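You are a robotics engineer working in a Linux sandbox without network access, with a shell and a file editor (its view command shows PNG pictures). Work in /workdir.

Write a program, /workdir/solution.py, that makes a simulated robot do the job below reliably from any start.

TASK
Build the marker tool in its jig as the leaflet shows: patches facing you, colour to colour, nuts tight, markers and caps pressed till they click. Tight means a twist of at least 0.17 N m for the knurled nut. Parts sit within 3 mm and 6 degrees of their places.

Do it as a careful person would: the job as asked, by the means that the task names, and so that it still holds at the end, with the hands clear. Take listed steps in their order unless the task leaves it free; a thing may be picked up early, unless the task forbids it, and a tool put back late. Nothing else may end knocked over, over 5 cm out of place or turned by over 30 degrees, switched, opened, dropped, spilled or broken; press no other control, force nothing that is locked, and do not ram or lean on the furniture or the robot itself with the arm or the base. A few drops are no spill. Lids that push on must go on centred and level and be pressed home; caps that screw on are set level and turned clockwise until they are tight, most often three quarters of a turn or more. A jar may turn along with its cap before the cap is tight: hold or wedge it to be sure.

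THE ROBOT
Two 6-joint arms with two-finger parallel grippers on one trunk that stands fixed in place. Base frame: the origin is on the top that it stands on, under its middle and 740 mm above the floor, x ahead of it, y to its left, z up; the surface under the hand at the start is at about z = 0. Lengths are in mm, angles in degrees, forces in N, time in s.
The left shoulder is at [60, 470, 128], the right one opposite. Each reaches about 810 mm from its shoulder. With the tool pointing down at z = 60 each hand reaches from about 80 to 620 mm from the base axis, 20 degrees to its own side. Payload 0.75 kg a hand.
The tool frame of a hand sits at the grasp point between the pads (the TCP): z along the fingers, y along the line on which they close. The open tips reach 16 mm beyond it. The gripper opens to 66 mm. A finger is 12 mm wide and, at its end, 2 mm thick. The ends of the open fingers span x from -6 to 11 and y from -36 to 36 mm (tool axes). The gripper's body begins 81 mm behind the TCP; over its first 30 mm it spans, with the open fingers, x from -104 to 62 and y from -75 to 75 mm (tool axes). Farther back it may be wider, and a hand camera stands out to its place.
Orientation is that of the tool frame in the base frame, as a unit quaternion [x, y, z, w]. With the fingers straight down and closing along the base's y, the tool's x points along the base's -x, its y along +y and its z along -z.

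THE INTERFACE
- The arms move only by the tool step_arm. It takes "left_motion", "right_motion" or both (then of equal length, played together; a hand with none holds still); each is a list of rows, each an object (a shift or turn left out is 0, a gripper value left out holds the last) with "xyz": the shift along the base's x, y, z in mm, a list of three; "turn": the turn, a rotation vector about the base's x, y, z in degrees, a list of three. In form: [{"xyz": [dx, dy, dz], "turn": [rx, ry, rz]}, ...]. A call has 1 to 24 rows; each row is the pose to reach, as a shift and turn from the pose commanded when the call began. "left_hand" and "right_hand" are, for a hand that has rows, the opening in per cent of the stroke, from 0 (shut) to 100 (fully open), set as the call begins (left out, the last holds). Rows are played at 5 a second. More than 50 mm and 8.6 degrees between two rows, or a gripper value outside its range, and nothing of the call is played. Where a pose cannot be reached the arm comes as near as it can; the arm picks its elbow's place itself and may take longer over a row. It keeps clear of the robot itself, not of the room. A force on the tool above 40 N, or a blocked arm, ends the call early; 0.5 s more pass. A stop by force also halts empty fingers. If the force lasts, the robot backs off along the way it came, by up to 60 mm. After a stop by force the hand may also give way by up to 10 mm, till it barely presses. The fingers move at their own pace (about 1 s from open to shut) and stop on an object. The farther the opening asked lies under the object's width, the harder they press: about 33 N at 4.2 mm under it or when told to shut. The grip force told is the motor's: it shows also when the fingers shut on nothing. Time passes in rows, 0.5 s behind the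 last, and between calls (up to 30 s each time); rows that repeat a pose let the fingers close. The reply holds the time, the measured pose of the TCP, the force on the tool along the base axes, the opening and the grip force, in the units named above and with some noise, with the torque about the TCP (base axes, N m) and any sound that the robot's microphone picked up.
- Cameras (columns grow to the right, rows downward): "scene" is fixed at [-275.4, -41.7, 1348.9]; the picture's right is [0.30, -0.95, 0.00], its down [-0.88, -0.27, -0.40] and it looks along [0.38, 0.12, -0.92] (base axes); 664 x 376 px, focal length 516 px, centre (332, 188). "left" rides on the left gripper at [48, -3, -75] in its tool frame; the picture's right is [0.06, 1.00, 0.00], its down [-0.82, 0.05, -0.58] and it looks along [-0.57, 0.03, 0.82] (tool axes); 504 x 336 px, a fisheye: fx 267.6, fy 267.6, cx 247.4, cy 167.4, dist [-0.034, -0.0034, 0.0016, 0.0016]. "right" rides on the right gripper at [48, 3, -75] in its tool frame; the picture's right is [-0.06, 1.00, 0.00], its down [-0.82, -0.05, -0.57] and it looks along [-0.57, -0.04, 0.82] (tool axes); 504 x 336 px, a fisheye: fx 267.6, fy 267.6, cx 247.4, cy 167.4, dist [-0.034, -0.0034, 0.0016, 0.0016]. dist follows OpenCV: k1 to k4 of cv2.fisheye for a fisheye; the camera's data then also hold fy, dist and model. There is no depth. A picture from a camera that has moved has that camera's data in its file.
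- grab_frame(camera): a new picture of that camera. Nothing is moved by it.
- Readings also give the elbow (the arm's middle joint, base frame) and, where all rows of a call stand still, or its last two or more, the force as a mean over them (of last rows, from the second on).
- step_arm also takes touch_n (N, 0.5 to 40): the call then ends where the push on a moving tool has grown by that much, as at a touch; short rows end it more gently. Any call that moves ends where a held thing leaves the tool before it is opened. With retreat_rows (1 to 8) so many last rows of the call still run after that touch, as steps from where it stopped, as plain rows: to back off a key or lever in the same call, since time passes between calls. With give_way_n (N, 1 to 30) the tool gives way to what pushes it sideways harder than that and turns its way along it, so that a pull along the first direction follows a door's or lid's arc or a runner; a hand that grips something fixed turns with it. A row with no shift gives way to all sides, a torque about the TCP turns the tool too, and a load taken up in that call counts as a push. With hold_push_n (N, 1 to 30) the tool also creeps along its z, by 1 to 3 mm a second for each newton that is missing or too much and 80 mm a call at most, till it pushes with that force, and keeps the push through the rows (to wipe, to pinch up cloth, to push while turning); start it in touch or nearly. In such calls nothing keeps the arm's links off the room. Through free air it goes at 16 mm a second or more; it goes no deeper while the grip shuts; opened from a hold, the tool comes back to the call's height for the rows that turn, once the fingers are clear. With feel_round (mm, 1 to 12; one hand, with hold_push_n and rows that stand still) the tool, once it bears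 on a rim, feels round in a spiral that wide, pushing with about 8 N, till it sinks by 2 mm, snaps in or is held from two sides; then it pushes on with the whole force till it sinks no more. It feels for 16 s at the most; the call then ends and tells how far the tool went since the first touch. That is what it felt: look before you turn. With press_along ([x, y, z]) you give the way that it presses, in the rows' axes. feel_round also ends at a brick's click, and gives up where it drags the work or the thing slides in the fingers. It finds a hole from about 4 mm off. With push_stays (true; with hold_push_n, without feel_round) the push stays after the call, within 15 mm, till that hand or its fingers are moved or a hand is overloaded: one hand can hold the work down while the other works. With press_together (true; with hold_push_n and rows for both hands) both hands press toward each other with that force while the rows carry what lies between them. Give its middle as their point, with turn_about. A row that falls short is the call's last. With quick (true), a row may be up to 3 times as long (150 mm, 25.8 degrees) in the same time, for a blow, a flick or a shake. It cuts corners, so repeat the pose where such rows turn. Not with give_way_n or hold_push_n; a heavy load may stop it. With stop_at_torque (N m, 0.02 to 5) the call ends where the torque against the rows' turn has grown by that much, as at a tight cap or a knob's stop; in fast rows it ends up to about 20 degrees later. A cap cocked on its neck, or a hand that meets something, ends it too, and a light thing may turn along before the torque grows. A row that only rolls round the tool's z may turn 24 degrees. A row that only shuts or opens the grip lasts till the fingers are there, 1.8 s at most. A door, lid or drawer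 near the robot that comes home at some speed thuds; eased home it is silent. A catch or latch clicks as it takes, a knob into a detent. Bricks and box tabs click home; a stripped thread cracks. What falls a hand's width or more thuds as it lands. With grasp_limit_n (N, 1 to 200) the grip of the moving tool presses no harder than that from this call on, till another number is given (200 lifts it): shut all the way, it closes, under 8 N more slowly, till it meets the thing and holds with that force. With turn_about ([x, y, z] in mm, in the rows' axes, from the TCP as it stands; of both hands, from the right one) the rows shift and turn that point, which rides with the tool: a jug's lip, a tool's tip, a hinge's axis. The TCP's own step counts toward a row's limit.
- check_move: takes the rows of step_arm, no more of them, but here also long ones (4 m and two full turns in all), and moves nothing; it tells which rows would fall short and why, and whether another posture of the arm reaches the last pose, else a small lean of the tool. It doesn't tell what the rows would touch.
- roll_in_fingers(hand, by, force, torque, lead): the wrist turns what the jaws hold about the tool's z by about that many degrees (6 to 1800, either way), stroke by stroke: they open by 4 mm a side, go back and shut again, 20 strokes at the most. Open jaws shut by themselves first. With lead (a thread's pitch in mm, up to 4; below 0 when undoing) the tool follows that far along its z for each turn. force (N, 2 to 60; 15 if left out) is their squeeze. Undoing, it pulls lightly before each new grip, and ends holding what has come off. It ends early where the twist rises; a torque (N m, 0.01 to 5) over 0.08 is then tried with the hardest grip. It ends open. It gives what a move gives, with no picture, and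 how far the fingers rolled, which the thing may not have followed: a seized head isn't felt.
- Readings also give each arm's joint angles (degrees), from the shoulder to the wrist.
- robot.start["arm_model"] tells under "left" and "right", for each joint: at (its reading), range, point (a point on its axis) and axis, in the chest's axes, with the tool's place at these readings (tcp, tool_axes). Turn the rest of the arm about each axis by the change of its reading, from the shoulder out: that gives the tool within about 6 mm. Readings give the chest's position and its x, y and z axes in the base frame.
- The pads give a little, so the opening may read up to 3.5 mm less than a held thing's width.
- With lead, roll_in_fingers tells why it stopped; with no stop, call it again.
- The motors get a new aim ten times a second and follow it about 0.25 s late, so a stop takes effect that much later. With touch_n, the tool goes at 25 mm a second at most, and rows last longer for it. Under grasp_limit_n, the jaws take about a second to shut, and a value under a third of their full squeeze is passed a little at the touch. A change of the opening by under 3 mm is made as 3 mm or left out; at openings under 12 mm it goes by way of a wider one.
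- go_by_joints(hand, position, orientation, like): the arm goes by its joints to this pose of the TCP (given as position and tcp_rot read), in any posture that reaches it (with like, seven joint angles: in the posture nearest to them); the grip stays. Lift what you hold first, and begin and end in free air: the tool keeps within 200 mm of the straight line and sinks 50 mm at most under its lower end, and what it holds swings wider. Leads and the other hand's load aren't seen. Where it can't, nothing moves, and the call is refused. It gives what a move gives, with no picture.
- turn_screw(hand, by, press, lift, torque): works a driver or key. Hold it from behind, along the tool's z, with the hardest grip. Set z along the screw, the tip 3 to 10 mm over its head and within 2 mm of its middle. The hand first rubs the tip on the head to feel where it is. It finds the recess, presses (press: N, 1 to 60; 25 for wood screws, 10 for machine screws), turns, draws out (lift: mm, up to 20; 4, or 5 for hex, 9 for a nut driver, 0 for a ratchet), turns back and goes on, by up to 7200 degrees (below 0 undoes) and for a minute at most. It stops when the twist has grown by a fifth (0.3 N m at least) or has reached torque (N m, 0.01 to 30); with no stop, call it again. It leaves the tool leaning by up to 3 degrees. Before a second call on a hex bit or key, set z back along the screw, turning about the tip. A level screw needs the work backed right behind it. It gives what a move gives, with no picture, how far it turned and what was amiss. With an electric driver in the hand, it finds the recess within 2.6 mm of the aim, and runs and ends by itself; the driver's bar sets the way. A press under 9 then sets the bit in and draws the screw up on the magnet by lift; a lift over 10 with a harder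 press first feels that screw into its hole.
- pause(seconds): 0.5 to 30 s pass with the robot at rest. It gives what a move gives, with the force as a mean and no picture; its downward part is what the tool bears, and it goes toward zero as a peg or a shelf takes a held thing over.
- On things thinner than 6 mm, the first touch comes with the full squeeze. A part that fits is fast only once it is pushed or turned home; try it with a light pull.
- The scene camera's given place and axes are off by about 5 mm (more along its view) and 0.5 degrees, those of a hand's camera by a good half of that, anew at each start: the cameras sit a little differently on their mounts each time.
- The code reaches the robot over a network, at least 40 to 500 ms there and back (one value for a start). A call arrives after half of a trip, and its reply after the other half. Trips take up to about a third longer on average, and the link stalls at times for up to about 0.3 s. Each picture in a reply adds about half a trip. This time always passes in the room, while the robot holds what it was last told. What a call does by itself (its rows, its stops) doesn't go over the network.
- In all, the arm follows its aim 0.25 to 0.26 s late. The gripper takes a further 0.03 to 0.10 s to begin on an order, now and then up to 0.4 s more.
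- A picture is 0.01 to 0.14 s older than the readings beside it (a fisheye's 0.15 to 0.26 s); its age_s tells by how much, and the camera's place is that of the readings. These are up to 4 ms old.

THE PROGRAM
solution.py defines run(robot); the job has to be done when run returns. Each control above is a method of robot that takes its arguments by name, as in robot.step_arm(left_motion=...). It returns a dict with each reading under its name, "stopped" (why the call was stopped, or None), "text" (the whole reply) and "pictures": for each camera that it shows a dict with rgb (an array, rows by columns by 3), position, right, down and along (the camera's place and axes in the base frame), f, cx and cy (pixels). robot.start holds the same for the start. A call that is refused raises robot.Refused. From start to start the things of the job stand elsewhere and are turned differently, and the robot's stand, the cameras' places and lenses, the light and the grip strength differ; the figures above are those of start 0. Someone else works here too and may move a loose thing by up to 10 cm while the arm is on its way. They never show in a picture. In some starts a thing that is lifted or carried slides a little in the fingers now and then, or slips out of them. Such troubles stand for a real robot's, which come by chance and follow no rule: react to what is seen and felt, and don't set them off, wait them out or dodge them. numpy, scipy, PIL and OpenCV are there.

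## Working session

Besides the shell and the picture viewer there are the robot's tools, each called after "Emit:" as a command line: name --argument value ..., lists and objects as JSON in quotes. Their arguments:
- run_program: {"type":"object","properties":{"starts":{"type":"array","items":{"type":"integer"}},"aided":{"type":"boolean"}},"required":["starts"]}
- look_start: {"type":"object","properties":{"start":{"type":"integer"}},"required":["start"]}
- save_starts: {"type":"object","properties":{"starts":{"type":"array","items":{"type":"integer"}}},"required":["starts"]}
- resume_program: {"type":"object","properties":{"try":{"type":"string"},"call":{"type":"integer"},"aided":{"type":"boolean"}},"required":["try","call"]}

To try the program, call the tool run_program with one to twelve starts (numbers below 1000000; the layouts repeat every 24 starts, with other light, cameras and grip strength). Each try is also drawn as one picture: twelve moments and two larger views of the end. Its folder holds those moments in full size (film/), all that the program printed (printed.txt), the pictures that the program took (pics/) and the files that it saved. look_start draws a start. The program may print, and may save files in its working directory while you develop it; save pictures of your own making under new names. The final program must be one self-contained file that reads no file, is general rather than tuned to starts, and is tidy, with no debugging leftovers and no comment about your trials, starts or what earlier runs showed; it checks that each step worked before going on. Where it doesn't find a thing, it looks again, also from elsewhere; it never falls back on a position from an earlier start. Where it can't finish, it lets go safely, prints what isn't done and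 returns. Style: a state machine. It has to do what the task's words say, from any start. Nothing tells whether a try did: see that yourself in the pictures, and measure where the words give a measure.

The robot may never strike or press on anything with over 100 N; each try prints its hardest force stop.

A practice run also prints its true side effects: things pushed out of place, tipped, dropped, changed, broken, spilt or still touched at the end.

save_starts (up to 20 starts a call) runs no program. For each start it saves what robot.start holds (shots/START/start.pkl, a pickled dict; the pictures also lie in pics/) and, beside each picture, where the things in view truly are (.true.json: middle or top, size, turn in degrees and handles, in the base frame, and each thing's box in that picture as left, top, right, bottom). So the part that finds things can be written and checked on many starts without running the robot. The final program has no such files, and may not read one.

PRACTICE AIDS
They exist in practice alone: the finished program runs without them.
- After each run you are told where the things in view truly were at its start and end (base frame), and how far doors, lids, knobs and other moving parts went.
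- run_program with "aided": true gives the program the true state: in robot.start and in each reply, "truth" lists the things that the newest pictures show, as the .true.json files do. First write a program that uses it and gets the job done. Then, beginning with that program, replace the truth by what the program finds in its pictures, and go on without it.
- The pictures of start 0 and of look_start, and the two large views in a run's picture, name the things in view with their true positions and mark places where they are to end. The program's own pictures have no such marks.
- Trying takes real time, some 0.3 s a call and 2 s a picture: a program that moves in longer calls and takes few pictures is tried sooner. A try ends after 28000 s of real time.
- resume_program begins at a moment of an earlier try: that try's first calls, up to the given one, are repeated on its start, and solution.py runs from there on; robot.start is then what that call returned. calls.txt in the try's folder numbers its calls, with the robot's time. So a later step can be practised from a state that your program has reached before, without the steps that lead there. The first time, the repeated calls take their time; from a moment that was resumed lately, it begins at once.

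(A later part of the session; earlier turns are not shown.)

```bash
cd /workdir; cat src/a_core.py src/b_arm.py
```

```text
import itertools
import math

import cv2
import numpy as np
from scipy import ndimage
from scipy.spatial.transform import Rotation

cv2.setNumThreads(1)

# ------------------------------------------------------------------ geometry
# Lengths are in mm and angles in degrees; a pose is a 4 x 4 matrix.

EX, EY, EZ = np.eye(3)


class Trouble(Exception):
    """A step did not work out and may be tried again."""


def unit(v):
    v = np.asarray(v, float)
    return v / (np.linalg.norm(v, axis=-1, keepdims=True) + 1e-12)


def norm(v):
    return float(np.linalg.norm(v))


def wrap(angle, period=360.0):
    return (angle + period / 2) % period - period / 2


def heading(angle):
    return np.array([math.cos(math.radians(angle)), math.sin(math.radians(angle)), 0.0])


def azimuth(v):
    return math.degrees(math.atan2(v[1], v[0]))


def angle_between(a, b):
    return math.degrees(math.atan2(norm(np.cross(a, b)), float(np.dot(a, b))))


def turn(vector):
    """Rotation matrix of a rotation vector."""
    return cv2.Rodrigues(np.radians(np.asarray(vector, float)))[0]


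def turn_of(R):
    """Rotation vector of a rotation matrix."""
    return Rotation.from_matrix(R).as_rotvec(degrees=True)


def turn_onto(a, b):
    """The least rotation that takes direction a to direction b."""
    axis = np.cross(a, b)
    if norm(axis) < 1e-9:
        axis = np.cross(a, EX if abs(a[0]) < 0.9 else EY)
    return turn(unit(axis) * angle_between(a, b))


def pose(p=(0, 0, 0), R=None):
    T = np.eye(4)
    T[:3, 3] = p
    if R is not None:
        T[:3, :3] = R
    return T


def flat_pose(x, y, z=0.0, yaw=0.0):
    return pose((x, y, z), turn(EZ * yaw))


def inverse(T):
    return pose(-T[:3, :3].T @ T[:3, 3], T[:3, :3].T)


def place(T, points):
    return np.asarray(points, float) @ T[:3, :3].T + T[:3, 3]


def shifted(T, shift):
    return pose(T[:3, 3] + shift, T[:3, :3])


def twisted(T, twist, about=None):
    """T shifted by twist[:3] and turned by twist[3:] about a point."""
    about = T[:3, 3] if about is None else about
    R = turn(twist[3:])
    return pose(about + R @ (T[:3, 3] - about) + twist[:3], R @ T[:3, :3])


def twist_between(A, B):
    return np.r_[B[:3, 3] - A[:3, 3], turn_of(B[:3, :3] @ A[:3, :3].T)]


def yaw_of(T):
    return azimuth(T[:3, 0])


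def tool_turn(look, lean=0.0, toward=None):
    """Fingers down with the camera looking along a heading, then leant toward a heading."""
    toward = look if toward is None else toward
    down = np.c_[-heading(look), heading(look + 90), -EZ]
    return turn(-lean * heading(toward + 90)) @ down


# ---------------------------------------------------------------- kinematics

UPPER_ARM = np.array([60.0, 0.0, 300.0])
FOREARM, HAND = 300.0, 200.0
TOOL_AXES = np.array([[0, 0, 1.0], [0, 1, 0], [-1, 0, 0]])
JOINT_RANGE = np.array([[-175, 175], [-104, 70], [18, 178], [-175, 175], [-105, 126], [-175, 175.0]])
FRICTION_LAG = np.array([0.22, 0.95, 0.42, 0.16, 0.24, 0.2])


def about(axis, angle):
    c, s = math.cos(math.radians(angle)), math.sin(math.radians(angle))
    if axis == 0:
        return np.array([[1, 0, 0], [0, c, -s], [0, s, c]])
    if axis == 1:
        return np.array([[c, 0, s], [0, 1, 0], [-s, 0, c]])
    return np.array([[c, -s, 0], [s, c, 0], [0, 0, 1]])


class Linkage:
    """An arm's nominal kinematics, and the corrections that make them true.

    The corrections are six joint offsets, a shift and a turn of the camera on
    its mount (tool axes) and a shift of the arm's base.
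    """

    def __init__(self, side):
        self.sign = -1.0 if side == "left" else 1.0
        self.shoulder = np.array([60.0, -470.0 * self.sign, 127.8])
        along = np.array([0, 0, 1.0]) @ about(1, 35.0)
        self.mount = pose((48.0, 3.0 * self.sign, -75.0),
                          about(2, 3.5 * self.sign) @ np.c_[EY, np.cross(along, EY), along])
        self.fix = np.zeros(15)

    def chain(self, q):
        """The tool's pose, and a point on each joint's axis with its direction."""
        g = self.sign
        R1 = about(2, g * q[0])
        R2 = R1 @ about(1, q[1])
        R3 = R2 @ about(1, q[2] - 90)
        R4 = R3 @ about(0, g * q[3])
        R5 = R4 @ about(1, q[4])
        R6 = R5 @ about(0, g * q[5])
        elbow = self.shoulder + R2 @ UPPER_ARM
        wrist = elbow + R3[:, 0] * FOREARM
        points = np.array([self.shoulder, self.shoulder, elbow, wrist, wrist, wrist])
        axes = np.array([g * EZ, R1[:, 1], R1[:, 1], g * R3[:, 0], R4[:, 1], g * R5[:, 0]])
        return pose(wrist + R6[:, 0] * HAND, R6 @ TOOL_AXES), points, axes

    def nominal(self, q):
        return self.chain(q)[0]

    def jacobian(self, q, point):
        """Shift of a point and turn of the tool for a degree of each joint."""
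        _, points, axes = self.chain(q)
        return np.vstack([np.radians(np.cross(axes, point - points)).T, axes.T])

    def refine(self, q, T):
        """The joint angles next to q that give the nominal pose T."""
        for _ in range(2):
            now = self.nominal(q)
            J = self.jacobian(q, now[:3, 3])
            q = q + np.linalg.solve(J.T @ J + 1e-3 * np.eye(6), J.T @ twist_between(now, T))
        return q

    def tool(self, q):
        return shifted(self.nominal(q + self.fix[:6]), self.fix[12:])

    def true_mount(self):
        return twisted(self.mount, self.fix[6:12])

    def camera(self, q):
        return self.tool(q) @ self.true_mount()

    def camera_jacobian(self, q):
        """Twist of the camera about its own place for each correction."""
        tool = self.tool(q)
        J = np.zeros((6, 15))
        J[:, :6] = self.jacobian(q + self.fix[:6], (tool @ self.true_mount())[:3, 3] - self.fix[12:])
        J[:3, 6:9] = J[3:, 9:12] = tool[:3, :3]
        J[:3, 12:] = np.eye(3)
        return J

    def solutions(self, T, margin=3.0):
        """All joint readings within range at which the tool truly has the pose T."""
        g, upper = self.sign, norm(UPPER_ARM)
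        w = T[:3, 3] - self.fix[12:] - T[:3, 2] * HAND - self.shoulder
        d, flat = norm(w), math.hypot(w[0], w[1])
        if not 40 < d < upper + FOREARM - 0.5:
            return []
        crook = math.degrees(math.atan2(UPPER_ARM[0], UPPER_ARM[2]))
        rise = math.atan2(w[2], flat) + math.acos((upper ** 2 + d * d - FOREARM ** 2) / (2 * upper * d))
        q2 = 90 - math.degrees(rise) - crook
        q3 = 180 + crook - math.degrees(math.acos((upper ** 2 + FOREARM ** 2 - d * d) / (2 * upper * FOREARM)))
        M = (about(2, azimuth(w)) @ about(1, q2 + q3 - 90)).T @ T[:3, :3] @ TOOL_AXES.T
        q5 = math.degrees(math.acos(min(1.0, max(-1.0, M[0, 0]))))
        q4, q6 = azimuth((-M[2, 0], M[1, 0])), azimuth((M[0, 2], M[0, 1]))
        found = []
        for a, b, c in ((q4, q5, q6), (q4 + 180, -q5, q6 + 180)):
            q = np.array([g * azimuth(w), q2, q3, wrap(g * a), b, wrap(g * c)]) - self.fix[:6]
            if np.all(q > JOINT_RANGE[:, 0] + margin) and np.all(q < JOINT_RANGE[:, 1] - margin):
                found.append(q)
        return found

    def solve(self, T, near, margin=1.0):
        found = self.solutions(T, margin)
        return min(found, key=lambda q: norm(q - near)) if found else None


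# -------------------------------------------------------------------- motion

class Arm(Linkage):
    """Moves one arm in true coordinates, making up for its joints' friction."""

    def __init__(self, cell, side):
        super().__init__(side)
        self.cell, self.side = cell, side
        self.lag = np.array([-FRICTION_LAG, FRICTION_LAG])
        self.way = np.zeros(6, int)
        self.reading_bias, self.cast = [], np.zeros(2, np.float32)
        self.q = self.width = self.force = self.torque = self.read = None
        self.take(cell.robot.start)
        self.aim = self.aim_q = self.astray = None
        self.forget_aim()
        self.opening, self.load, self.hold = 100.0, None, None

    def take(self, reply):
        get = lambda name: reply[f"{self.side}_{name}"]
        self.read = pose(get("position"), Rotation.from_quat(get("tcp_rot")).as_matrix())
        self.q = self.refine(np.delete(np.array(get("joint angles"), float), 2), self.read)
        self.width = get("width")
        self.force = np.array(reply.get(f"{self.side}_mean force", get("force")))
        self.torque = np.array(get("ft_torque"))

    @property
    def T(self):
        return self.tool(self.q)

    def forget_aim(self):
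        """After a stop or a push the robot aims somewhere near the pose that it measures."""
        self.aim, self.aim_q, self.astray = self.read, self.q.copy(), True

    def renew_aim(self):
        """Gives the robot a known aim again, where the arm stands in free air."""
        q = self.q + self.lag.mean(0)
        T = self.nominal(q)
        try:
            reply = self.cell.call("go_by_joints", hand=self.side, position=T[:3, 3].tolist(),
                                   orientation=Rotation.from_matrix(T[:3, :3]).as_quat().tolist(),
                                   like=np.insert(q, 2, 0).tolist())
        except self.cell.robot.Refused:
            return
        if reply["stopped"]:
            self.forget_aim()
        else:
            self.aim, self.aim_q, self.astray = T, q, False

    def rows(self, poses):
        twists = [twist_between(self.aim, T) for T in poses]
        return [{"xyz": t[:3].tolist(), "turn": t[3:].tolist()} for t in twists]

    def play(self, aims, width=None, **options):
        """Commands joint aims as they are, row by row. Returns the last reply."""
        if width is not None:
            self.opening = float(np.clip(width / 0.66, 0, 100))
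            options[f"{self.side}_hand"] = self.opening
        reply = None
        for first in range(0, len(aims), 24):
            part = aims[first:first + 24]
            poses = [self.nominal(q) for q in part]
            reply = self.cell.call("step_arm", **{f"{self.side}_motion": self.rows(poses)}, **options)
            if reply["stopped"] or "out of reach" in reply["text"]:
                self.forget_aim()
                reply["stopped"] = reply["stopped"] or "out of reach"
                break
            self.aim, self.aim_q = poses[-1], part[-1]
        if "hold_push_n" in options:
            self.forget_aim()
        return reply

    def subdivide(self, aims, speed):
        """Joint aims with rows put in so that no step is longer than speed allows."""
        out, last = [], self.aim_q
        for q in aims:
            fine = [self.nominal(last + (q - last) * t) for t in np.linspace(0, 1, 5)]
            steps = [twist_between(a, b) for a, b in zip(fine, fine[1:])]
            need = 4 * max(max(norm(s[:3]) / speed, norm(s[3:]) / 7.6) for s in steps)
            count = max(1, math.ceil(max(need, np.abs(q - last).max() / 12)))
            out += [last + (q - last) * (i + 1) / count for i in range(count)]
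            last = q
        return out

    def lead(self, path):
        """The aims that bring the joints along a path in spite of their friction."""
        aims, last, lead = [], self.q, self.aim_q - self.q
        for q in path:
            moving = np.abs(q - last) > 0.04
            self.way = np.where(moving, q > last, self.way)
            lead = np.where(moving, self.lag[self.way, np.arange(6)], lead)
            last = np.where(moving, q, last)
            aims.append(last + lead)
        return aims

    def follow(self, path, speed=42.0, rest=1, free=True, width=None, **options):
        """Goes through joint readings. In free air it learns how far the joints trail."""
        before = self.q if len(path) < 2 else path[-2]
        aims = self.subdivide(self.lead(path), speed)
        reply = self.play(aims + aims[-1:] * rest, width, **options)
        if reply["stopped"]:
            if free:
                raise Trouble(f"the {self.side} arm was stopped: {reply['stopped']}")
            return reply
        if free and rest and norm(self.aim[:3, 3] - self.read[:3, 3]) > 35:
            self.forget_aim()
            raise Trouble(f"the {self.side} arm did not get where it was sent")
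        if free and self.astray:
            self.renew_aim()
        elif free and rest:
            self.learn(np.abs(path[-1] - before) > 0.08)
        return reply

    def learn(self, driven):
        """Takes note of how far the joints that were driven now trail."""
        joints = np.arange(6)
        change = driven * np.clip(self.aim_q - self.q - self.lag[self.way, joints], -1.5, 1.5)
        self.lag[self.way, joints] += 0.5 * change
        self.lag[1 - self.way, joints] += 0.35 * change

    def line(self, T, start=None, step=20.0):
        """Joint readings along the straight line to T, or None where there are none."""
        q = self.q if start is None else start
        first = self.tool(q)
        twist = twist_between(first, T)
        count = max(1, math.ceil(max(norm(twist[:3]) / step, norm(twist[3:]) / 6)))
        path = []
        for i in range(count):
            new = self.solve(twisted(first, twist * (i + 1) / count), q)
            if new is None or np.abs(new - q).max() > 45:
                return None
            path.append(new)
            q = new
        return path

    def move(self, T, speed=30.0, **options):
        path = self.line(T, step=0.8 * speed)
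        if path is None:
            raise Trouble(f"the {self.side} arm has no straight way")
        return self.follow(path, speed + 14, **options)

    def miss(self, T, point=(0, 0, 0)):
        """How far a point of the tool is from where it would be with the tool at T."""
        return place(T, point) - place(self.T, point)

    def settle(self, T, point=(0, 0, 0), side=0.5, height=1.0, tries=6):
        """Corrects the pose until the tool's point is within the given bounds."""
        for _ in range(tries):
            miss = self.miss(T, point)
            if norm(miss[:2]) < side and abs(miss[2]) < height and norm(twist_between(self.T, T)[3:]) < 1.0:
                return True
            self.move(T)
        return False

    def grip(self, width, rows=1, **options):
        """Works the fingers with the joints aimed at the middle of their friction, where they don't creep."""
        return self.play([self.q + self.lag.mean(0)] * rows, width, **options)
```

```bash
cd /workdir; cat src/l_hands.py src/m_job.py
```

```text
# ------------------------------------------------------------------ handling

class Lost(Trouble):
    """A part is not where it was thought to be."""


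class Hand:
    """One arm taking one part and bringing it somewhere, by a plan."""

    def __init__(self, cell, part, plan):
        self.cell, self.room, self.part, self.plan, self.arm = cell, cell.room, part, plan, plan.arm
        self.goal, self.views = plan.target, []

    def pick(self):
        arm, part, plan = self.arm, self.part, self.plan
        _, squeeze, _, _, lift = GRIPS[part.kind]
        spin = inverse(part.T) @ plan.source
        grasp = lambda: part.T @ spin @ inverse(plan.hold)
        self.cell.travel(arm, reachable(arm, backed(grasp(), HOVER)), width=plan.opening)
        views = []
        for distance in (20, 0):
            views.append(self.cell.picture(arm))
            T, sure = refit(part, views, self.room.standing(part))
            print("  pick", part, twist_between(part.T, T), round(sure, 2))  # DEV
            if sure < 0.4:
                raise Lost(f"the {part} is not where it was")
            part.T = T
            arm.move(backed(grasp(), distance), 14, rest=2)
        arm.settle(grasp(), side=0.9, height=0.9, tries=4)
        arm.grip(0, 5, grasp_limit_n=squeeze)
        hold = inverse(arm.T) @ part.T @ spin
        print("  grip", arm.width, twist_between(plan.hold, hold))  # DEV
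        if not self.holding:
            raise Lost(f"the {part} is not between the fingers")
        arm.load, arm.hold = part, shifted(hold, -place(hold, self.held_point)[1] * EY)
        arm.move(shifted(arm.T, lift * EZ), 12, rest=2)
        self.look()

    @property
    def holding(self):
        return self.arm.opening == 0 and -5 < self.arm.width - GRIPS[self.part.kind][0] < 2.5

    @property
    def held_point(self):
        return EZ * GRIPS[self.part.kind][2]

    def look(self):
        """Takes a picture, and from it how the part sits in the fingers."""
        arm, part = self.arm, self.part
        view = self.cell.picture(arm)
        if not self.holding:
            raise Lost(f"the {part} has left the fingers")
        if not part.shape.clear:
            fits = [fit_edges(part.shape, shifted(view.tool @ arm.hold, -slid * EZ), [view], (1.5, 0.5, 1.5, 1, 3, 1),
                              reaches=(8, 5, 3, 2, 1.5, 1, 1), axes=view.tool[:3, :3], about=self.held_point)
                    for slid in (0, 5, 10)]
            T, share = max(fits, key=lambda fit: fit[1] + 0.05 * (fit is fits[0]))
            print("  hold", twist_between(arm.hold, inverse(view.tool) @ T), np.round([f[1] for f in fits], 2), arm.width)  # DEV
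            if share > 0.25:
                arm.hold = inverse(view.tool) @ T
        return view

    def tool_at(self, above):
        """The tool's pose with the part at a height above its goal."""
        return shifted(self.goal, above * EZ) @ inverse(self.arm.hold)

    @property
    def part_pose(self):
        return self.arm.T @ self.arm.hold

    @property
    def height(self):
        return self.part_pose[2, 3] - self.goal[2, 3]

    def carry(self, rise):
        self.cell.travel(self.arm, reachable(self.arm, self.tool_at(rise)))

    def align(self, entry, anchor, tip=(0, 0, 0)):
        """Brings the part to just above where it enters, measuring it against the anchor on the way."""
        arm, planned = self.arm, self.goal
        for above, side in ((entry + 11, 2.0), (entry + 4, 0.7)):
            arm.move(self.tool_at(above), 14, rest=2)
            arm.settle(self.tool_at(above), place(arm.hold, tip), side, 2.0, 3)
            view = self.look()
            T, share = fit_edges(anchor.shape, anchor.T, [view], (0.7, 0.7, 0.5, 0.1, 0.1, 0.2), self.room.standing(anchor))
            if share > 0.3:
                self.goal = T @ inverse(anchor.T) @ planned
            print("  anchor", twist_between(planned, self.goal), round(share, 2))  # DEV
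        ok = arm.settle(self.tool_at(entry + 3), place(arm.hold, tip), 0.4, 1.5)
        print("  aligned", ok, place(self.part_pose, tip) - place(self.goal, tip), turn_of(self.part_pose[:3, :3] @ self.goal[:3, :3].T))  # DEV

    def sink(self, above, speed=4.0):
        """Lowers the part toward a height above its goal. Returns the height that it gets to."""
        reply = self.arm.move(self.tool_at(above), speed, free=False)
        print("  sink", above, twist_between(self.goal, self.part_pose), self.arm.force, reply["stopped"], reply.get("sound"))  # DEV
        return self.height

    def feel(self, force, wide):
        """Presses the part down, feeling round for the way in."""
        reply = self.arm.play([self.arm.aim_q] * 2, hold_push_n=force, feel_round=wide, press_along=[0, 0, -1])
        print("  feel", twist_between(self.goal, self.part_pose), (reply["stopped"] or "")[:150], reply.get("sound"))  # DEV
        return self.height

    def insert(self, entry, force=5):
        """Takes the part from just above its entry down to its goal."""
        if self.sink(entry - 7, 3) > entry - 5 or self.arm.force[2] > 9:
            if self.feel(force, 3) > entry - 7 and self.feel(force, 5) > entry - 7:
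                raise Trouble(f"the {self.part} does not go in")
        if self.height > 1.5:
            self.sink(0)

    def set_down(self):
        self.carry(50)
        self.arm.move(self.tool_at(12), 14, rest=2)
        self.look()
        self.arm.settle(self.tool_at(5), side=2, height=1.5, tries=2)
        self.sink(-0.3, 3)
        self.release()

    def release(self):
        arm = self.arm
        arm.grip(None, 2)
        self.part.T, arm.load = self.part_pose, None
        arm.grip(self.plan.release, 4, grasp_limit_n=200)
        arm.move(backed(arm.T, HOVER), 12, rest=2)


# ------------------------------------------------------------------- the job

# For each kind: its height in the housing when let go, how far above that it enters, and its carrying height.
FITS = {"housing": (0, 10, 90), "spring": (64.5, 15.5, 45), "plunger": (46.5, 33.5, 65), "plate": (80, 18, 50),
        "nut": (90, 8, 40), "marker": (70, 30, 60), "cap": (150, 40, 65)}
MOST_TROUBLES = 9


class Step:
    """A part, and where along the housing it belongs."""

    def __init__(self, part, x=0.0):
        self.part, self.x = part, x
        self.done, self.troubles, self.blanks = False, 0, []


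class Job:
    """The state machine. Each state is a method that returns the next one."""

    def __init__(self, robot):
        self.cell = cell = Cell(robot)
        self.room = cell.room
        coloured = lambda kind: [Step(cell.add(kind, None, colour), x) for colour, x in zip(COLOURS, BORES)][::-1]
        self.steps = ([Step(cell.add("housing", None))] + [Step(cell.add("spring", None), x) for x in BORES]
                      + coloured("plunger") + [Step(cell.add("plate", None))]
                      + [Step(cell.add("nut", None), x) for x in STUDS] + coloured("marker") + coloured("cap"))
        self.housing = self.steps[0].part
        self.step = self.hand = self.last_seen = None
        self.aside = False

    def run(self, state=None):
        state = state or self.survey
        for _ in range(40 * len(self.steps)):
            try:
                state = state()
            except (Trouble, self.cell.robot.Refused) as trouble:
                print(f"trouble: {trouble}")
                state = self.recover(trouble)
            if state is None:
                break
        undone = [str(step.part) for step in self.steps if not step.done]
        print("not done: " + ", ".join(undone) if undone else "the marker tool is built")

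    @property
    def part(self):
        return self.step.part

    @property
    def goal(self):
        frame = self.housing.T if self.steps[0].done else self.cell.jig.T @ pose(SEAT * EZ)
        return frame @ pose((self.step.x, 0, FITS[self.part.kind][0]))

    def survey(self):
        self.cell.survey()
        self.cell.detect([step.part for step in self.steps], self.cell.views)
        print([(str(s.part), None if s.part.T is None else s.part.middle.round().tolist()) for s in self.steps if s.part.T is None or s.part.kind == "spring"])  # DEV
        return self.choose

    def choose(self):
        _keep(self.cell.robot, self, str(self.step and self.step.part))  # DEV
        pending = [step for step in self.steps if not step.done]
        if not pending:
            return self.finish
        in_the_way = [step for step in pending[1:] if pending[0].part is self.housing and self.on_jig(step.part)]
        self.step, self.aside = (in_the_way + pending)[0], bool(in_the_way)
        if _STOP(self): return None  # DEV
        return self.search if self.part.T is None else self.inspect

    def on_jig(self, part):
        return part.T is not None and np.all(np.abs(place(inverse(self.cell.jig.T), part.middle)[:2]) < (105, 50))

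    def search(self):
        """Looks for the part round where it was last seen, then all over the bench."""
        cell, part, point = self.cell, self.part, self.last_seen
        self.last_seen = None
        if point is not None:
            out = azimuth(point - cell.arm_for(point).shoulder)
            views = cell.look_at(point * (1, 1, 0), out + np.array([-80, -25, 25, 80]), 230, self.room.things)
            cell.detect([part], views, (point[0] - 140, point[0] + 140, point[1] - 140, point[1] + 140), self.step.blanks)
        if part.T is None:
            cell.detect([part], cell.look_over(), blanks=self.step.blanks)
        if part.T is None:
            raise Trouble(f"the {part} was not found")
        print("  found", part, part.middle)  # DEV
        return self.choose

    def inspect(self):
        """Looks closely at a spring, which shows faintly, and at the ends of a part that lies."""
        part = self.part
        if part.kind == "spring":
            point = np.r_[part.middle[:2], support(self.room.standing(), part.middle[:2])]
            out = azimuth(point - self.cell.arm_for(point).shoulder)
            views = self.cell.look_at(part.middle, (out - 50, out + 50), skip=[part], slant=22)
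            found, sure = best_reading(views, ("spring",), None, self.room.standing(part), point)
            print("  inspect", part, found.middle, is_lying(found.T), len(views), round(sure, 2))  # DEV
            if sure < 0.4:
                self.step.blanks.append(part.middle)
                raise Lost("there is no spring where one was thought to be")
            part.T = found.T
        elif is_lying(part.T):
            views = self.cell.look_at(part.middle, azimuth(part.axis) + np.array([0, 180]), skip=[part], slant=22)
            T, sure = refit(part, views, self.room.standing(part))
            if sure < 0.4:
                raise Lost(f"the {part} is not where it was")
            part.T = T
            print("  inspect", part, len(views), round(sure, 2), open_end_lead(part, views, self.room.standing(part)))  # DEV
            if part.kind != "marker" and open_end_lead(part, views, self.room.standing(part)) < 0:
                part.T = end_for_end(part)
        return self.plan

    def plan(self):
        """Plans to bring the part to its place or, failing that, to where the left arm can get at it."""
        cell, part, rise = self.cell, self.part, FITS[self.part.kind][2]
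        plan = None if self.aside else plan_move(self.room, cell.left, part, self.goal, rise)
        self.aside = plan is None
        for arm in sorted(cell.arms, key=lambda arm: norm(part.middle - arm.shoulder)):
            plan = plan or plan_aside(self.room, arm, cell.left, part, self.goal, rise)
        if plan is None:
            raise Trouble(f"there is no way to take the {part}")
        print(part, plan.arm.side, "aside" * self.aside, "cost %.1f lean %.0f" % (plan.cost, angle_between(plan.hold[:3, 2], -EZ)), plan.opening, plan.release)  # DEV
        self.hand = Hand(cell, part, plan)
        return self.pick

    def pick(self):
        self.hand.pick()
        return self.set_aside if self.aside else self.fit

    def set_aside(self):
        self.hand.set_down()
        self.aside = False
        return self.choose

    def fit(self):
        hand, kind = self.hand, self.part.kind
        _, entry, rise = FITS[kind]
        hand.carry(rise)
        if kind == "housing":
            hand.align(entry, self.cell.jig, (0, 0, 65))
            hand.sink(3)
            hand.sink(-3)
        else:
            hand.align(entry, self.housing)
            if _STOP(self, "aligned"): return None  # DEV
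            hand.insert(entry)
        hand.release()
        return self.check

    def check(self):
        cell, part = self.cell, self.part
        if part is self.housing:
            part.T = self.goal
            views = cell.look_at(part.middle + 30 * EZ, (-50, 50), 170, self.room.things, 22)
            T, sure = refit(part, views, self.room.standing(part))
            print("  check", twist_between(part.T, T), sure)  # DEV
            part.T = T
        else:
            cell.picture(cell.left)
            if part.kind == "spring":
                part.T = None
        self.step.done = True
        return self.choose

    def recover(self, trouble):
        if self.step is None:
            return self.finish
        self.step.troubles += 1
        if self.step.troubles > MOST_TROUBLES:
            return self.finish
        if isinstance(trouble, Lost):
            self.last_seen, self.part.T = self.part.middle, None
            return self.search
        return None

    def finish(self):
        return None


def run(robot):
    Job(robot).run()
```

```bash
cd /workdir; cat src/c_view.py src/d_shapes.py src/e_fit.py
```

```text
# ------------------------------------------------------------------ pictures

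class View:
    """A picture of a hand's fisheye camera, with the camera's true pose."""

    def __init__(self, arm, picture):
        self.arm, self.width, self.rgb = arm, arm.width, picture["rgb"]
        self.f, self.centre = picture["f"], np.array([picture["cx"], picture["cy"]])
        self.dist = np.asarray(picture["dist"], float)
        u, _, vt = np.linalg.svd(np.c_[picture["right"], picture["down"], picture["along"]])
        self.told = pose(picture["position"], u @ vt) @ inverse(arm.mount)
        self.near = arm.q.copy()
        arm.reading_bias.append(place(inverse(arm.read), self.told[:3, 3]))
        self.q = self.T = self.tool = None
        self.cache = {}
        self.locate()

    def locate(self):
        self.q = self.arm.refine(self.near, self.told @ pose(-np.median(self.arm.reading_bias, axis=0)))
        self.set_pose(self.arm.camera(self.q))

    def set_pose(self, T):
        self.T, self.tool = T, T @ inverse(self.arm.true_mount())

    @property
    def eye(self):
        return self.T[:3, 3]

    def stretch(self, theta):
        t2, k = theta * theta, self.dist
        return 1 + t2 * (k[0] + t2 * (k[1] + t2 * (k[2] + t2 * k[3])))

    def pixels(self, local):
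        """Where points given in the camera's axes show."""
        r = np.hypot(local[..., 0], local[..., 1]) + 1e-9
        theta = np.minimum(np.arctan2(r, local[..., 2]), 1.6)
        return self.centre + local[..., :2] * (self.f * theta * self.stretch(theta) / r)[..., None]

    def project(self, points):
        return self.pixels((np.asarray(points, float) - self.eye) @ self.T[:3, :3])

    def local_rays(self, uv):
        xy = (np.asarray(uv, float) - self.centre) / self.f
        r = np.hypot(xy[..., 0], xy[..., 1]) + 1e-12
        theta = r
        for _ in range(5):
            theta = r / self.stretch(theta)
        return np.concatenate([xy * (np.sin(theta) / r)[..., None], np.cos(theta)[..., None]], -1)

    def rays(self, uv):
        return self.local_rays(uv) @ self.T[:3, :3].T

    def on_level(self, uv, z):
        rays = self.rays(uv)
        return self.eye + rays * ((z - self.eye[2]) / np.minimum(rays[..., 2], -1e-3))[..., None]

    def lens_mask(self):
        v, u = np.indices(self.rgb.shape[:2])
        return np.hypot(u - self.centre[0], v - self.centre[1]) < 1.03 * self.f


def sample(image, uv, interpolation=cv2.INTER_LINEAR):
    """An image's values at any array of pixel places; zero outside it."""
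    flat = np.asarray(uv, np.float32).reshape(-1, 2)
    count = len(flat)
    flat = np.concatenate([flat, np.zeros((1024 - count % 1024, 2), np.float32)]).reshape(-1, 1024, 2)
    values = cv2.remap(image, flat, None, interpolation)
    return values.reshape((-1,) + image.shape[2:])[:count].reshape(np.shape(uv)[:-1] + image.shape[2:])


# --------------------------------------------------------------- calibration

FIX_SPREAD = np.array([1.0, 0.6, 0.8, 2, 2, 2.5, 3, 3, 3, 0.3, 0.3, 0.1, 4, 4, 3])
VIEW_SPREAD = np.array([0.35, 0.35, 0.35, 0.08, 0.08, 0.08])


def find_features(views):
    """Each view's SIFT features, leaving out the fingers, which are dark in all views."""
    sift, found = cv2.SIFT_create(nfeatures=1100, contrastThreshold=0.01), []
    for view in views:
        same = np.array([v.rgb.max(2) for v in views if v.arm is view.arm])
        light = np.percentile(same, 80, axis=0)
        mask = cv2.erode((light > 0.5 * np.percentile(light, 80)).astype(np.uint8), np.ones((9, 9)))
        keys, marks = sift.detectAndCompute(cv2.cvtColor(view.rgb, cv2.COLOR_RGB2GRAY), mask)
        found.append((np.array([k.pt for k in keys]) - 0.25, np.sqrt(marks / marks.sum(1, keepdims=True))))
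    return found


def match_pair(a, b, features_a, features_b, slack):
    """Pairs of features that look alike and whose rays meet, within slack radians, over the bench."""
    rays_a, rays_b, base = a.rays(features_a[0]), b.rays(features_b[0]), b.eye - a.eye
    alike = features_a[1] @ features_b[1].T
    if slack < 0.02:
        alike = np.where(np.abs(unit(np.cross(base, rays_a)) @ rays_b.T) < 2 * slack, alike, 0.0)
    i, j = np.arange(len(alike)), alike.argmax(1)
    second, best = np.sqrt(np.maximum(2 - 2 * np.partition(alike, -2, axis=1)[:, -2:], 0)).T
    keep = (best < 0.8 * second) & (best < 0.45) & (alike.argmax(0)[j] == i)
    i, j = i[keep], j[keep]
    normal = np.cross(rays_a[i], rays_b[j])
    sine = np.linalg.norm(normal, axis=1) + 1e-9
    far_a, far_b = ((np.cross(base, r) * normal).sum(1) / sine ** 2 for r in (rays_b[j], rays_a[i]))
    height = a.eye[2] + far_a * rays_a[i, 2]
    keep = ((np.minimum(far_a, far_b) > 100) & (far_a < 900) & (np.abs(height - 120) < 160 + 600 * slack)
            & (np.abs(normal @ base) / sine < slack * np.maximum(far_a, far_b)))
    return i[keep], j[keep]


def link_tracks(views, features, slack):
    """Rows of (view, track, u, v) for the features that several views share."""
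    parent = {}

    def root(key):
        while parent.setdefault(key, key) != key:
            key = parent[key]
        return key

    for m, n in itertools.combinations(range(len(views)), 2):
        for i, j in zip(*match_pair(views[m], views[n], features[m], features[n], slack)):
            parent[root((m, i))] = root((n, j))
    tracks = {}
    for key in list(parent):
        tracks.setdefault(root(key), []).append(key)
    tracks = [t for t in tracks.values() if len(t) > 2 and len({m for m, _ in t}) == len(t)]
    return np.array([(m, k, *features[m][0][i]) for k, t in enumerate(tracks) for m, i in t])


def adjust_bundle(arms, views, seen, scales):
    """Fits the arms' corrections to the tracks. Returns the well seen points."""
    which, track, uv = seen[:, 0].astype(int), seen[:, 1].astype(int), seen[:, 2:]
    count, points_count, lens = len(views), track.max() + 1, views[0]
    size = 15 * len(arms) + 6 * count
    spread = np.r_[np.tile(FIX_SPREAD, len(arms)), np.tile(VIEW_SPREAD, count)]
    own, points = np.zeros((count, 6)), None
    for scale in scales:
        poses = np.array([twisted(v.arm.camera(v.q), t) for v, t in zip(views, own)])
        R, eye = poses[which, :3, :3], poses[which, :3, 3]
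        if points is None:
            rays = np.einsum("nij,nj->ni", R, lens.local_rays(uv))
            across = np.eye(3) - rays[:, :, None] * rays[:, None]
            A, b = np.zeros((points_count, 3, 3)) + 1e-6 * np.eye(3), np.zeros((points_count, 3))
            np.add.at(A, track, across)
            np.add.at(b, track, np.einsum("nij,nj->ni", across, eye))
            points = np.linalg.solve(A, b[..., None])[..., 0]
        reach = points[track] - eye
        local = np.einsum("nji,nj->ni", R, reach)
        error = lens.pixels(local) - uv
        by_point = np.stack([(lens.pixels(local + 1e-3 * R[:, k]) - uv - error) * 1e3 for k in range(3)], -1)
        by_view = np.concatenate([-by_point, np.radians(np.cross(by_point, reach[:, None]))], -1)
        weight = 4 / scale ** 2 / (1 + (error ** 2).sum(1) / scale ** 2) ** 2
        weigh = lambda A, B: weight[:, None, None] * (A.transpose(0, 2, 1) @ B)
        U, V = np.zeros((count, 6, 6)), np.zeros((points_count, 3, 3)) + 1e-5 * np.eye(3)
        W = np.zeros((count, points_count, 6, 3))
        pull_view, pull_point = np.zeros((count, 6, 1)), np.zeros((points_count, 3, 1))
        np.add.at(U, which, weigh(by_view, by_view))
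        np.add.at(V, track, weigh(by_point, by_point))
        np.add.at(pull_view, which, weigh(by_view, error[..., None]))
        np.add.at(pull_point, track, weigh(by_point, error[..., None]))
        W[which, track] = weigh(by_view, by_point)
        V = np.linalg.inv(V)
        Y = (W @ V).transpose(0, 2, 1, 3).reshape(6 * count, -1)
        W = W.transpose(0, 2, 1, 3).reshape(6 * count, -1)
        S, chain = -Y @ W.T, np.c_[np.zeros((6 * count, size - 6 * count)), np.eye(6 * count)]
        for n, view in enumerate(views):
            rows, first = slice(6 * n, 6 * n + 6), 15 * arms.index(view.arm)
            S[rows, rows] += U[n]
            chain[rows, first:first + 15] = view.arm.camera_jacobian(view.q)
        now = np.concatenate([arm.fix for arm in arms] + [own.ravel()])
        step = -np.linalg.solve(chain.T @ S @ chain + np.diag(spread ** -2.0),
                                chain.T @ (pull_view.ravel() - Y @ pull_point.ravel()) + now / spread ** 2)
        points -= (V @ (pull_point + (W.T @ (chain @ step)).reshape(-1, 3, 1)))[..., 0]
        for n, arm in enumerate(arms):
            arm.fix += step[15 * n:15 * n + 15]
        own += step[15 * len(arms):].reshape(-1, 6)
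    for view, twist in zip(views, own):
        view.set_pose(twisted(view.arm.camera(view.q), twist))
    good = np.hypot(*error.T) < 1.2
    print(len(seen), good.sum(), np.bincount(which[good], minlength=count), np.sqrt((own ** 2).mean(0)).round(2))  # DEV
    return points[np.bincount(track[good], minlength=points_count) > 2]


def calibrate(arms, views):
    """Finds both arms' corrections from views of the bench. Returns points of the scene."""
    for view in views:
        view.locate()
    features = find_features(views)
    adjust_bundle(arms, views, link_tracks(views, features, 0.1), [24] * 2 + [12] * 2 + [6] * 3 + [3] * 3 + [1.5] * 3)
    return adjust_bundle(arms, views, link_tracks(views, features, 0.008), [3] * 2 + [1.5] * 3 + [1.0] * 3)


# -------------------------------------------------------------------- shapes

EDGE_STEP = 1.0


def stroke(a, b):
    """Points and directions along a straight edge."""
    a, b = np.array(a, float), np.array(b, float)
    count = max(1, round(norm(b - a) / EDGE_STEP))
    return np.c_[a + (b - a) * ((np.arange(count) + 0.5) / count)[:, None], np.tile(unit(b - a), (count, 1))]


def ring(z, r, x=0.0, y=0.0):
    a = np.linspace(0, 2 * np.pi, max(12, round(2 * np.pi * r / EDGE_STEP)), endpoint=False)
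    return np.c_[x + r * np.cos(a), y + r * np.sin(a), z + 0 * a, -np.sin(a), np.cos(a), 0 * a]


def outline(*corners):
    return np.vstack([stroke(a, b) for a, b in zip(corners, corners[1:] + corners[:1])])


def box_edges(x0, x1, y0, y1, z0, z1):
    corners = [(x0, y0), (x1, y0), (x1, y1), (x0, y1)]
    return np.vstack([outline(*[(x, y, z) for x, y in corners]) for z in (z0, z1)]
                     + [stroke((x, y, z0), (x, y, z1)) for x, y in corners])


class Shape:
    """Boxes (x0, x1, y0, y1, z0, z1), cylinders (x, y, z0, z1, r) and further edges drawn on them."""

    def __init__(self, boxes=(), rounds=(), marks=(), clear=False):
        self.boxes = np.array(boxes, float).reshape(-1, 3, 2)
        self.rounds = np.array(rounds, float).reshape(-1, 5)
        self.clear = clear
        edges = [box_edges(*b) for b in boxes] + [ring(z, r, x, y) for x, y, z0, z1, r in rounds for z in (z0, z1)]
        edges = np.vstack(edges)
        side = unit(np.cross(edges[:, 3:], np.where(np.abs(edges[:, 5:]) > 0.5, EX, EZ)))
        up = np.cross(edges[:, 3:], side)
        inside = sum(self.distance(edges[:, :3] + 0.2 * (a * side + b * up)) < 0 for a in (-1, 1) for b in (-1, 1))
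        self.edges = np.vstack([edges[(inside % 2 == 1) & (not clear)]] + list(marks))
        self.middle = (edges[:, :3].min(0) + edges[:, :3].max(0)) / 2
        self.radius = np.linalg.norm(edges[:, :3] - self.middle, axis=1).max()
        self.hull = edges[inside < 4][::5, :3]
        self.rims = edges[::3, :3]

    def distance(self, points):
        """Signed distance of points from the solid."""
        p, parts = points[..., None, :], []
        if len(self.boxes):
            out = np.maximum(self.boxes[..., 0] - p, p - self.boxes[..., 1])
            parts.append(np.sqrt((np.maximum(out, 0) ** 2).sum(-1)) + np.minimum(out.max(-1), 0))
        if len(self.rounds):
            x, y, z0, z1, r = self.rounds.T
            a, b = np.hypot(p[..., 0] - x, p[..., 1] - y) - r, np.maximum(z0 - p[..., 2], p[..., 2] - z1)
            parts.append(np.hypot(np.maximum(a, 0), np.maximum(b, 0)) + np.minimum(np.maximum(a, b), 0))
        return np.concatenate(parts, -1).min(-1)

    def hides(self, eye, points, margin=-0.3):
        """Whether the solid, grown by a margin, stands between an eye and each point."""
        hidden = np.zeros(len(points), bool)
        if self.clear:
            return hidden
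        d = (points - eye + 1e-7)[:, None]
        if len(self.boxes):
            a, b = (self.boxes[..., 0] - margin - eye) / d, (self.boxes[..., 1] + margin - eye) / d
            first, last = np.minimum(a, b).max(-1), np.maximum(a, b).min(-1)
            hidden |= ((first < last) & (first < 1) & (last > 0)).any(1)
        if len(self.rounds):
            x, y, z0, z1, r = self.rounds.T
            ex, ey, dx, dy, dz = eye[0] - x, eye[1] - y, d[..., 0], d[..., 1], d[..., 2]
            dd = dx * dx + dy * dy
            mid = -(ex * dx + ey * dy) / dd
            half = np.sqrt(np.maximum(mid * mid - (ex * ex + ey * ey - (r + margin) ** 2) / dd, 0))
            a, b = (z0 - margin - eye[2]) / dz, (z1 + margin - eye[2]) / dz
            first, last = np.maximum(mid - half, np.minimum(a, b)), np.minimum(mid + half, np.maximum(a, b))
            hidden |= ((first < last) & (first < 1) & (last > 0)).any(1)
        return hidden

    def seen_edges(self, eye, stride=1):
        """The edges and the outlines of the cylinders that an eye can see."""
        edges = [self.edges]
        for x, y, z0, z1, r in self.rounds:
            far, toward = math.hypot(eye[0] - x, eye[1] - y), math.atan2(eye[1] - y, eye[0] - x)
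            for a in (toward + math.acos(r / far), toward - math.acos(r / far)) if far > 1.5 * r else ():
                edges.append(stroke(*[(x + r * math.cos(a), y + r * math.sin(a), z) for z in (z0, z1)]))
        edges = np.vstack(edges)[::stride]
        return edges[~self.hides(eye, edges[:, :3])]


def turned_shape(*steps, marks=()):
    """A part turned about its z axis, from steps (z0, z1, r)."""
    return Shape(rounds=[(0, 0, *step) for step in steps], marks=marks)


class Thing:
    def __init__(self, kind, shape, T=None, colour=None):
        self.kind, self.shape, self.T, self.colour = kind, shape, T, colour

    def __str__(self):
        return f"{self.colour} {self.kind}" if self.colour else self.kind

    @property
    def middle(self):
        return place(self.T, self.shape.middle)

    @property
    def axis(self):
        return self.T[:3, 2]

    def distance(self, points):
        return self.shape.distance(place(inverse(self.T), points))

    def hides(self, eye, points, margin=1.0):
        back = inverse(self.T)
        return self.shape.hides(place(back, eye), place(back, points), margin)


# The hand, in the tool's axes. A finger's sections: z, x from, x to, inner face, outer face.
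FINGER = np.array([[15.5, -2.5, 9, 0, 2], [-30, -20, 21, 1.5, 22], [-55, -30, 30, 3, 24], [-80, -22, 22, 3, 24]])
HAND_BALLS = np.array([(x, y, -94, 19) for x in (-18, 12) for y in range(-60, 61, 20)]
                      + [(50, 0, -79, 14), (-86, 0, -108, 29), (-66, 0, -110, 29), (0, 0, -125, 34),
                         (0, -22, -160, 40), (0, 22, -160, 40), (0, 0, -200, 48)], float)


def finger_points(width, heights, across=(0, 0.5, 1)):
    """Points on both fingers' faces."""
    x0, x1, inner, outer = (np.interp(-np.asarray(heights), -FINGER[:, 0], FINGER[:, k]) for k in (1, 2, 3, 4))
    return np.array([np.vstack([np.c_[x0 + t * (x1 - x0), side * (width / 2 + face), heights]
                                for t in across for face in (inner, outer)]) for side in (-1, 1)])


# ------------------------------------------------------------- fitting edges

def open_mask(view):
    """The pixels that show neither the fingers nor the lens's rim."""
    if "open" not in view.cache:
        mask = view.lens_mask().astype(np.uint8)
        back = inverse(view.arm.true_mount())
        for finger in finger_points(view.width, np.linspace(15.5, -68, 20), (0, 0.5, 1)):
            uv = view.pixels(place(back, finger))
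            for a in range(19):
                cv2.fillConvexPoly(mask, cv2.convexHull(np.vstack([uv[a::20], uv[a + 1::20]]).astype(np.int32)), 0)
        view.cache["open"] = cv2.erode(mask, np.ones((7, 7)), borderType=cv2.BORDER_CONSTANT, borderValue=0)
    return view.cache["open"]


def in_sight(view, points, others=(), margin=1.0):
    """Where points show in a view, and which of them nothing hides."""
    uv = view.project(points)
    seen = sample(open_mask(view), uv, cv2.INTER_NEAREST) > 0
    for other in others:
        if seen.any() and lies_between(other, view.eye, points[seen]):
            seen[seen] = ~other.hides(view.eye, points[seen], margin)
    return uv, seen


def lies_between(thing, eye, points):
    reach, to = points - eye, thing.middle - eye
    along = np.clip(reach @ to / (reach ** 2).sum(1), 0, 1)
    return ((reach * along[:, None] - to) ** 2).sum(1).min() < (thing.shape.radius + 3) ** 2


def edge_map(view, blur=0.0):
    """How strong an edge each pixel has, in units of the grain, as a vector of twice its direction."""
    if ("edges", 0.0) not in view.cache:
        rgb = view.rgb.astype(np.float32)
        grey = rgb.mean(2, keepdims=True)
        image = cv2.GaussianBlur(grey + 1.6 * (rgb - grey), (0, 0), 0.7)
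        gx, gy = cv2.Scharr(image, -1, 1, 0), cv2.Scharr(image, -1, 0, 1)
        field = np.dstack([(gx * gx - gy * gy).sum(2), 2 * (gx * gy).sum(2)])
        grain = np.percentile(np.hypot(field[..., 0], field[..., 1])[open_mask(view) > 0], 35)
        view.cache["edges", 0.0] = field / np.float32(grain)
    if ("edges", blur) not in view.cache:
        field = cv2.GaussianBlur(view.cache["edges", 0.0], (0, 0), 0.8)
        field *= (open_mask(view) / (np.hypot(field[..., 0], field[..., 1]) + 8))[..., None]
        view.cache["edges", blur] = cv2.GaussianBlur(field, (0, 0), blur)
    return view.cache["edges", blur]


def edge_samples(view, shape, T, others=(), spacing=2.5):
    """A shape's visible edge points: where they are, where they show, and the normals there."""
    eye = place(inverse(T), view.eye)
    edges = shape.seen_edges(eye, max(1, int(spacing * norm(eye - shape.middle) / view.f / EDGE_STEP)))
    points = place(T, edges[:, :3])
    uv, seen = in_sight(view, points, others)
    points, uv = points[seen], uv[seen]
    along = view.project(points + 0.1 * edges[seen, 3:] @ T[:3, :3].T) - uv
    long = np.hypot(*along.T) > 0.03 * view.f / norm(eye - shape.middle)
    return points[long], uv[long], unit(along[long, ::-1] * (1, -1))


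def across(field, uv, normals):
    """The strength of the edges at uv that lie across the normals."""
    values = sample(field, uv)
    nx, ny = normals[..., 0], normals[..., 1]
    return values[..., 0] * (nx * nx - ny * ny) + values[..., 1] * 2 * nx * ny


def nearest_edges(view, uv, normals, reach, wire=False):
    """For each sample, the distance along its normal to the likeliest edge, and how clear that is."""
    steps = np.arange(-math.ceil(2 * reach) - 2, math.ceil(2 * reach) + 3.0)
    places = uv[:, None] + steps[:, None] * normals[:, None]
    along = normals[:, None, ::-1] * (1.0, -1.0)
    strength = np.maximum(sum(across(edge_map(view), places + k * along, normals[:, None]) for k in (-1, 0, 1)) / 3, 0)
    if wire:
        strength = ndimage.gaussian_filter1d(strength, 1.3, axis=1)
    strength = np.sqrt(strength) * sample(open_mask(view), places, cv2.INTER_NEAREST)
    before, here, after = strength[:, :-2], strength[:, 1:-1], strength[:, 2:]
    peak = (here >= before) & (here > after)
    offset = steps[1:-1] + np.clip(0.5 * (after - before) / np.maximum(2 * here - before - after, 1e-6), -0.5, 0.5)
    clear = peak * here ** 2 / (here ** 2 + 10) * (0.5 + 0.5 * here / (here.max(1, keepdims=True) + 1e-6))
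    best = (np.arange(len(uv)), (clear * np.exp(-0.5 * (offset / reach) ** 2)).argmax(1))
    return offset[best], clear[best]


def fit_edges(shape, T, views, spread, others=(), reaches=(4, 3, 2, 1.5, 1, 1), axes=None, about=None):
    """Moves a shape from T until its edges lie on those of the views.

    spread is how far T may be off: shift and turn about the given axes.
    Returns the pose, and the share of its edges that were found.
    """
    axes = np.kron(np.eye(2), np.eye(3) if axes is None else axes)
    about = place(T, shape.middle if about is None else about)
    first, moved, share = T, np.zeros(6), 0.0
    for reach in reaches:
        A, b = np.diag(np.asarray(spread, float) ** -2), -moved / np.square(spread)
        found = count = 0
        for view in views:
            points, uv, normals = edge_samples(view, shape, T, others)
            if len(points) < 4:
                continue
            offset, clear = nearest_edges(view, uv, normals, reach, shape.clear)
            shift = np.stack([((view.project(points + 0.01 * e) - uv) * normals).sum(1) * 100 for e in np.eye(3)], 1)
            J = np.c_[shift, np.radians(np.cross(points - about - axes[:3, :3] @ moved[:3], shift))] @ axes
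            weight = clear / (1 + (offset / reach) ** 2) ** 2
            weight *= 2 / reach / (1 + weight.sum() / 150)
            A += J.T @ (J * weight[:, None])
            b += J.T @ (weight * offset)
            found, count = found + (clear * np.exp(-0.5 * (offset / 0.9) ** 2)).sum(), count + len(points)
        moved += np.linalg.solve(A, b)
        T, share = twisted(first, axes @ moved, about), found / (count + 10)
    return T, share
```

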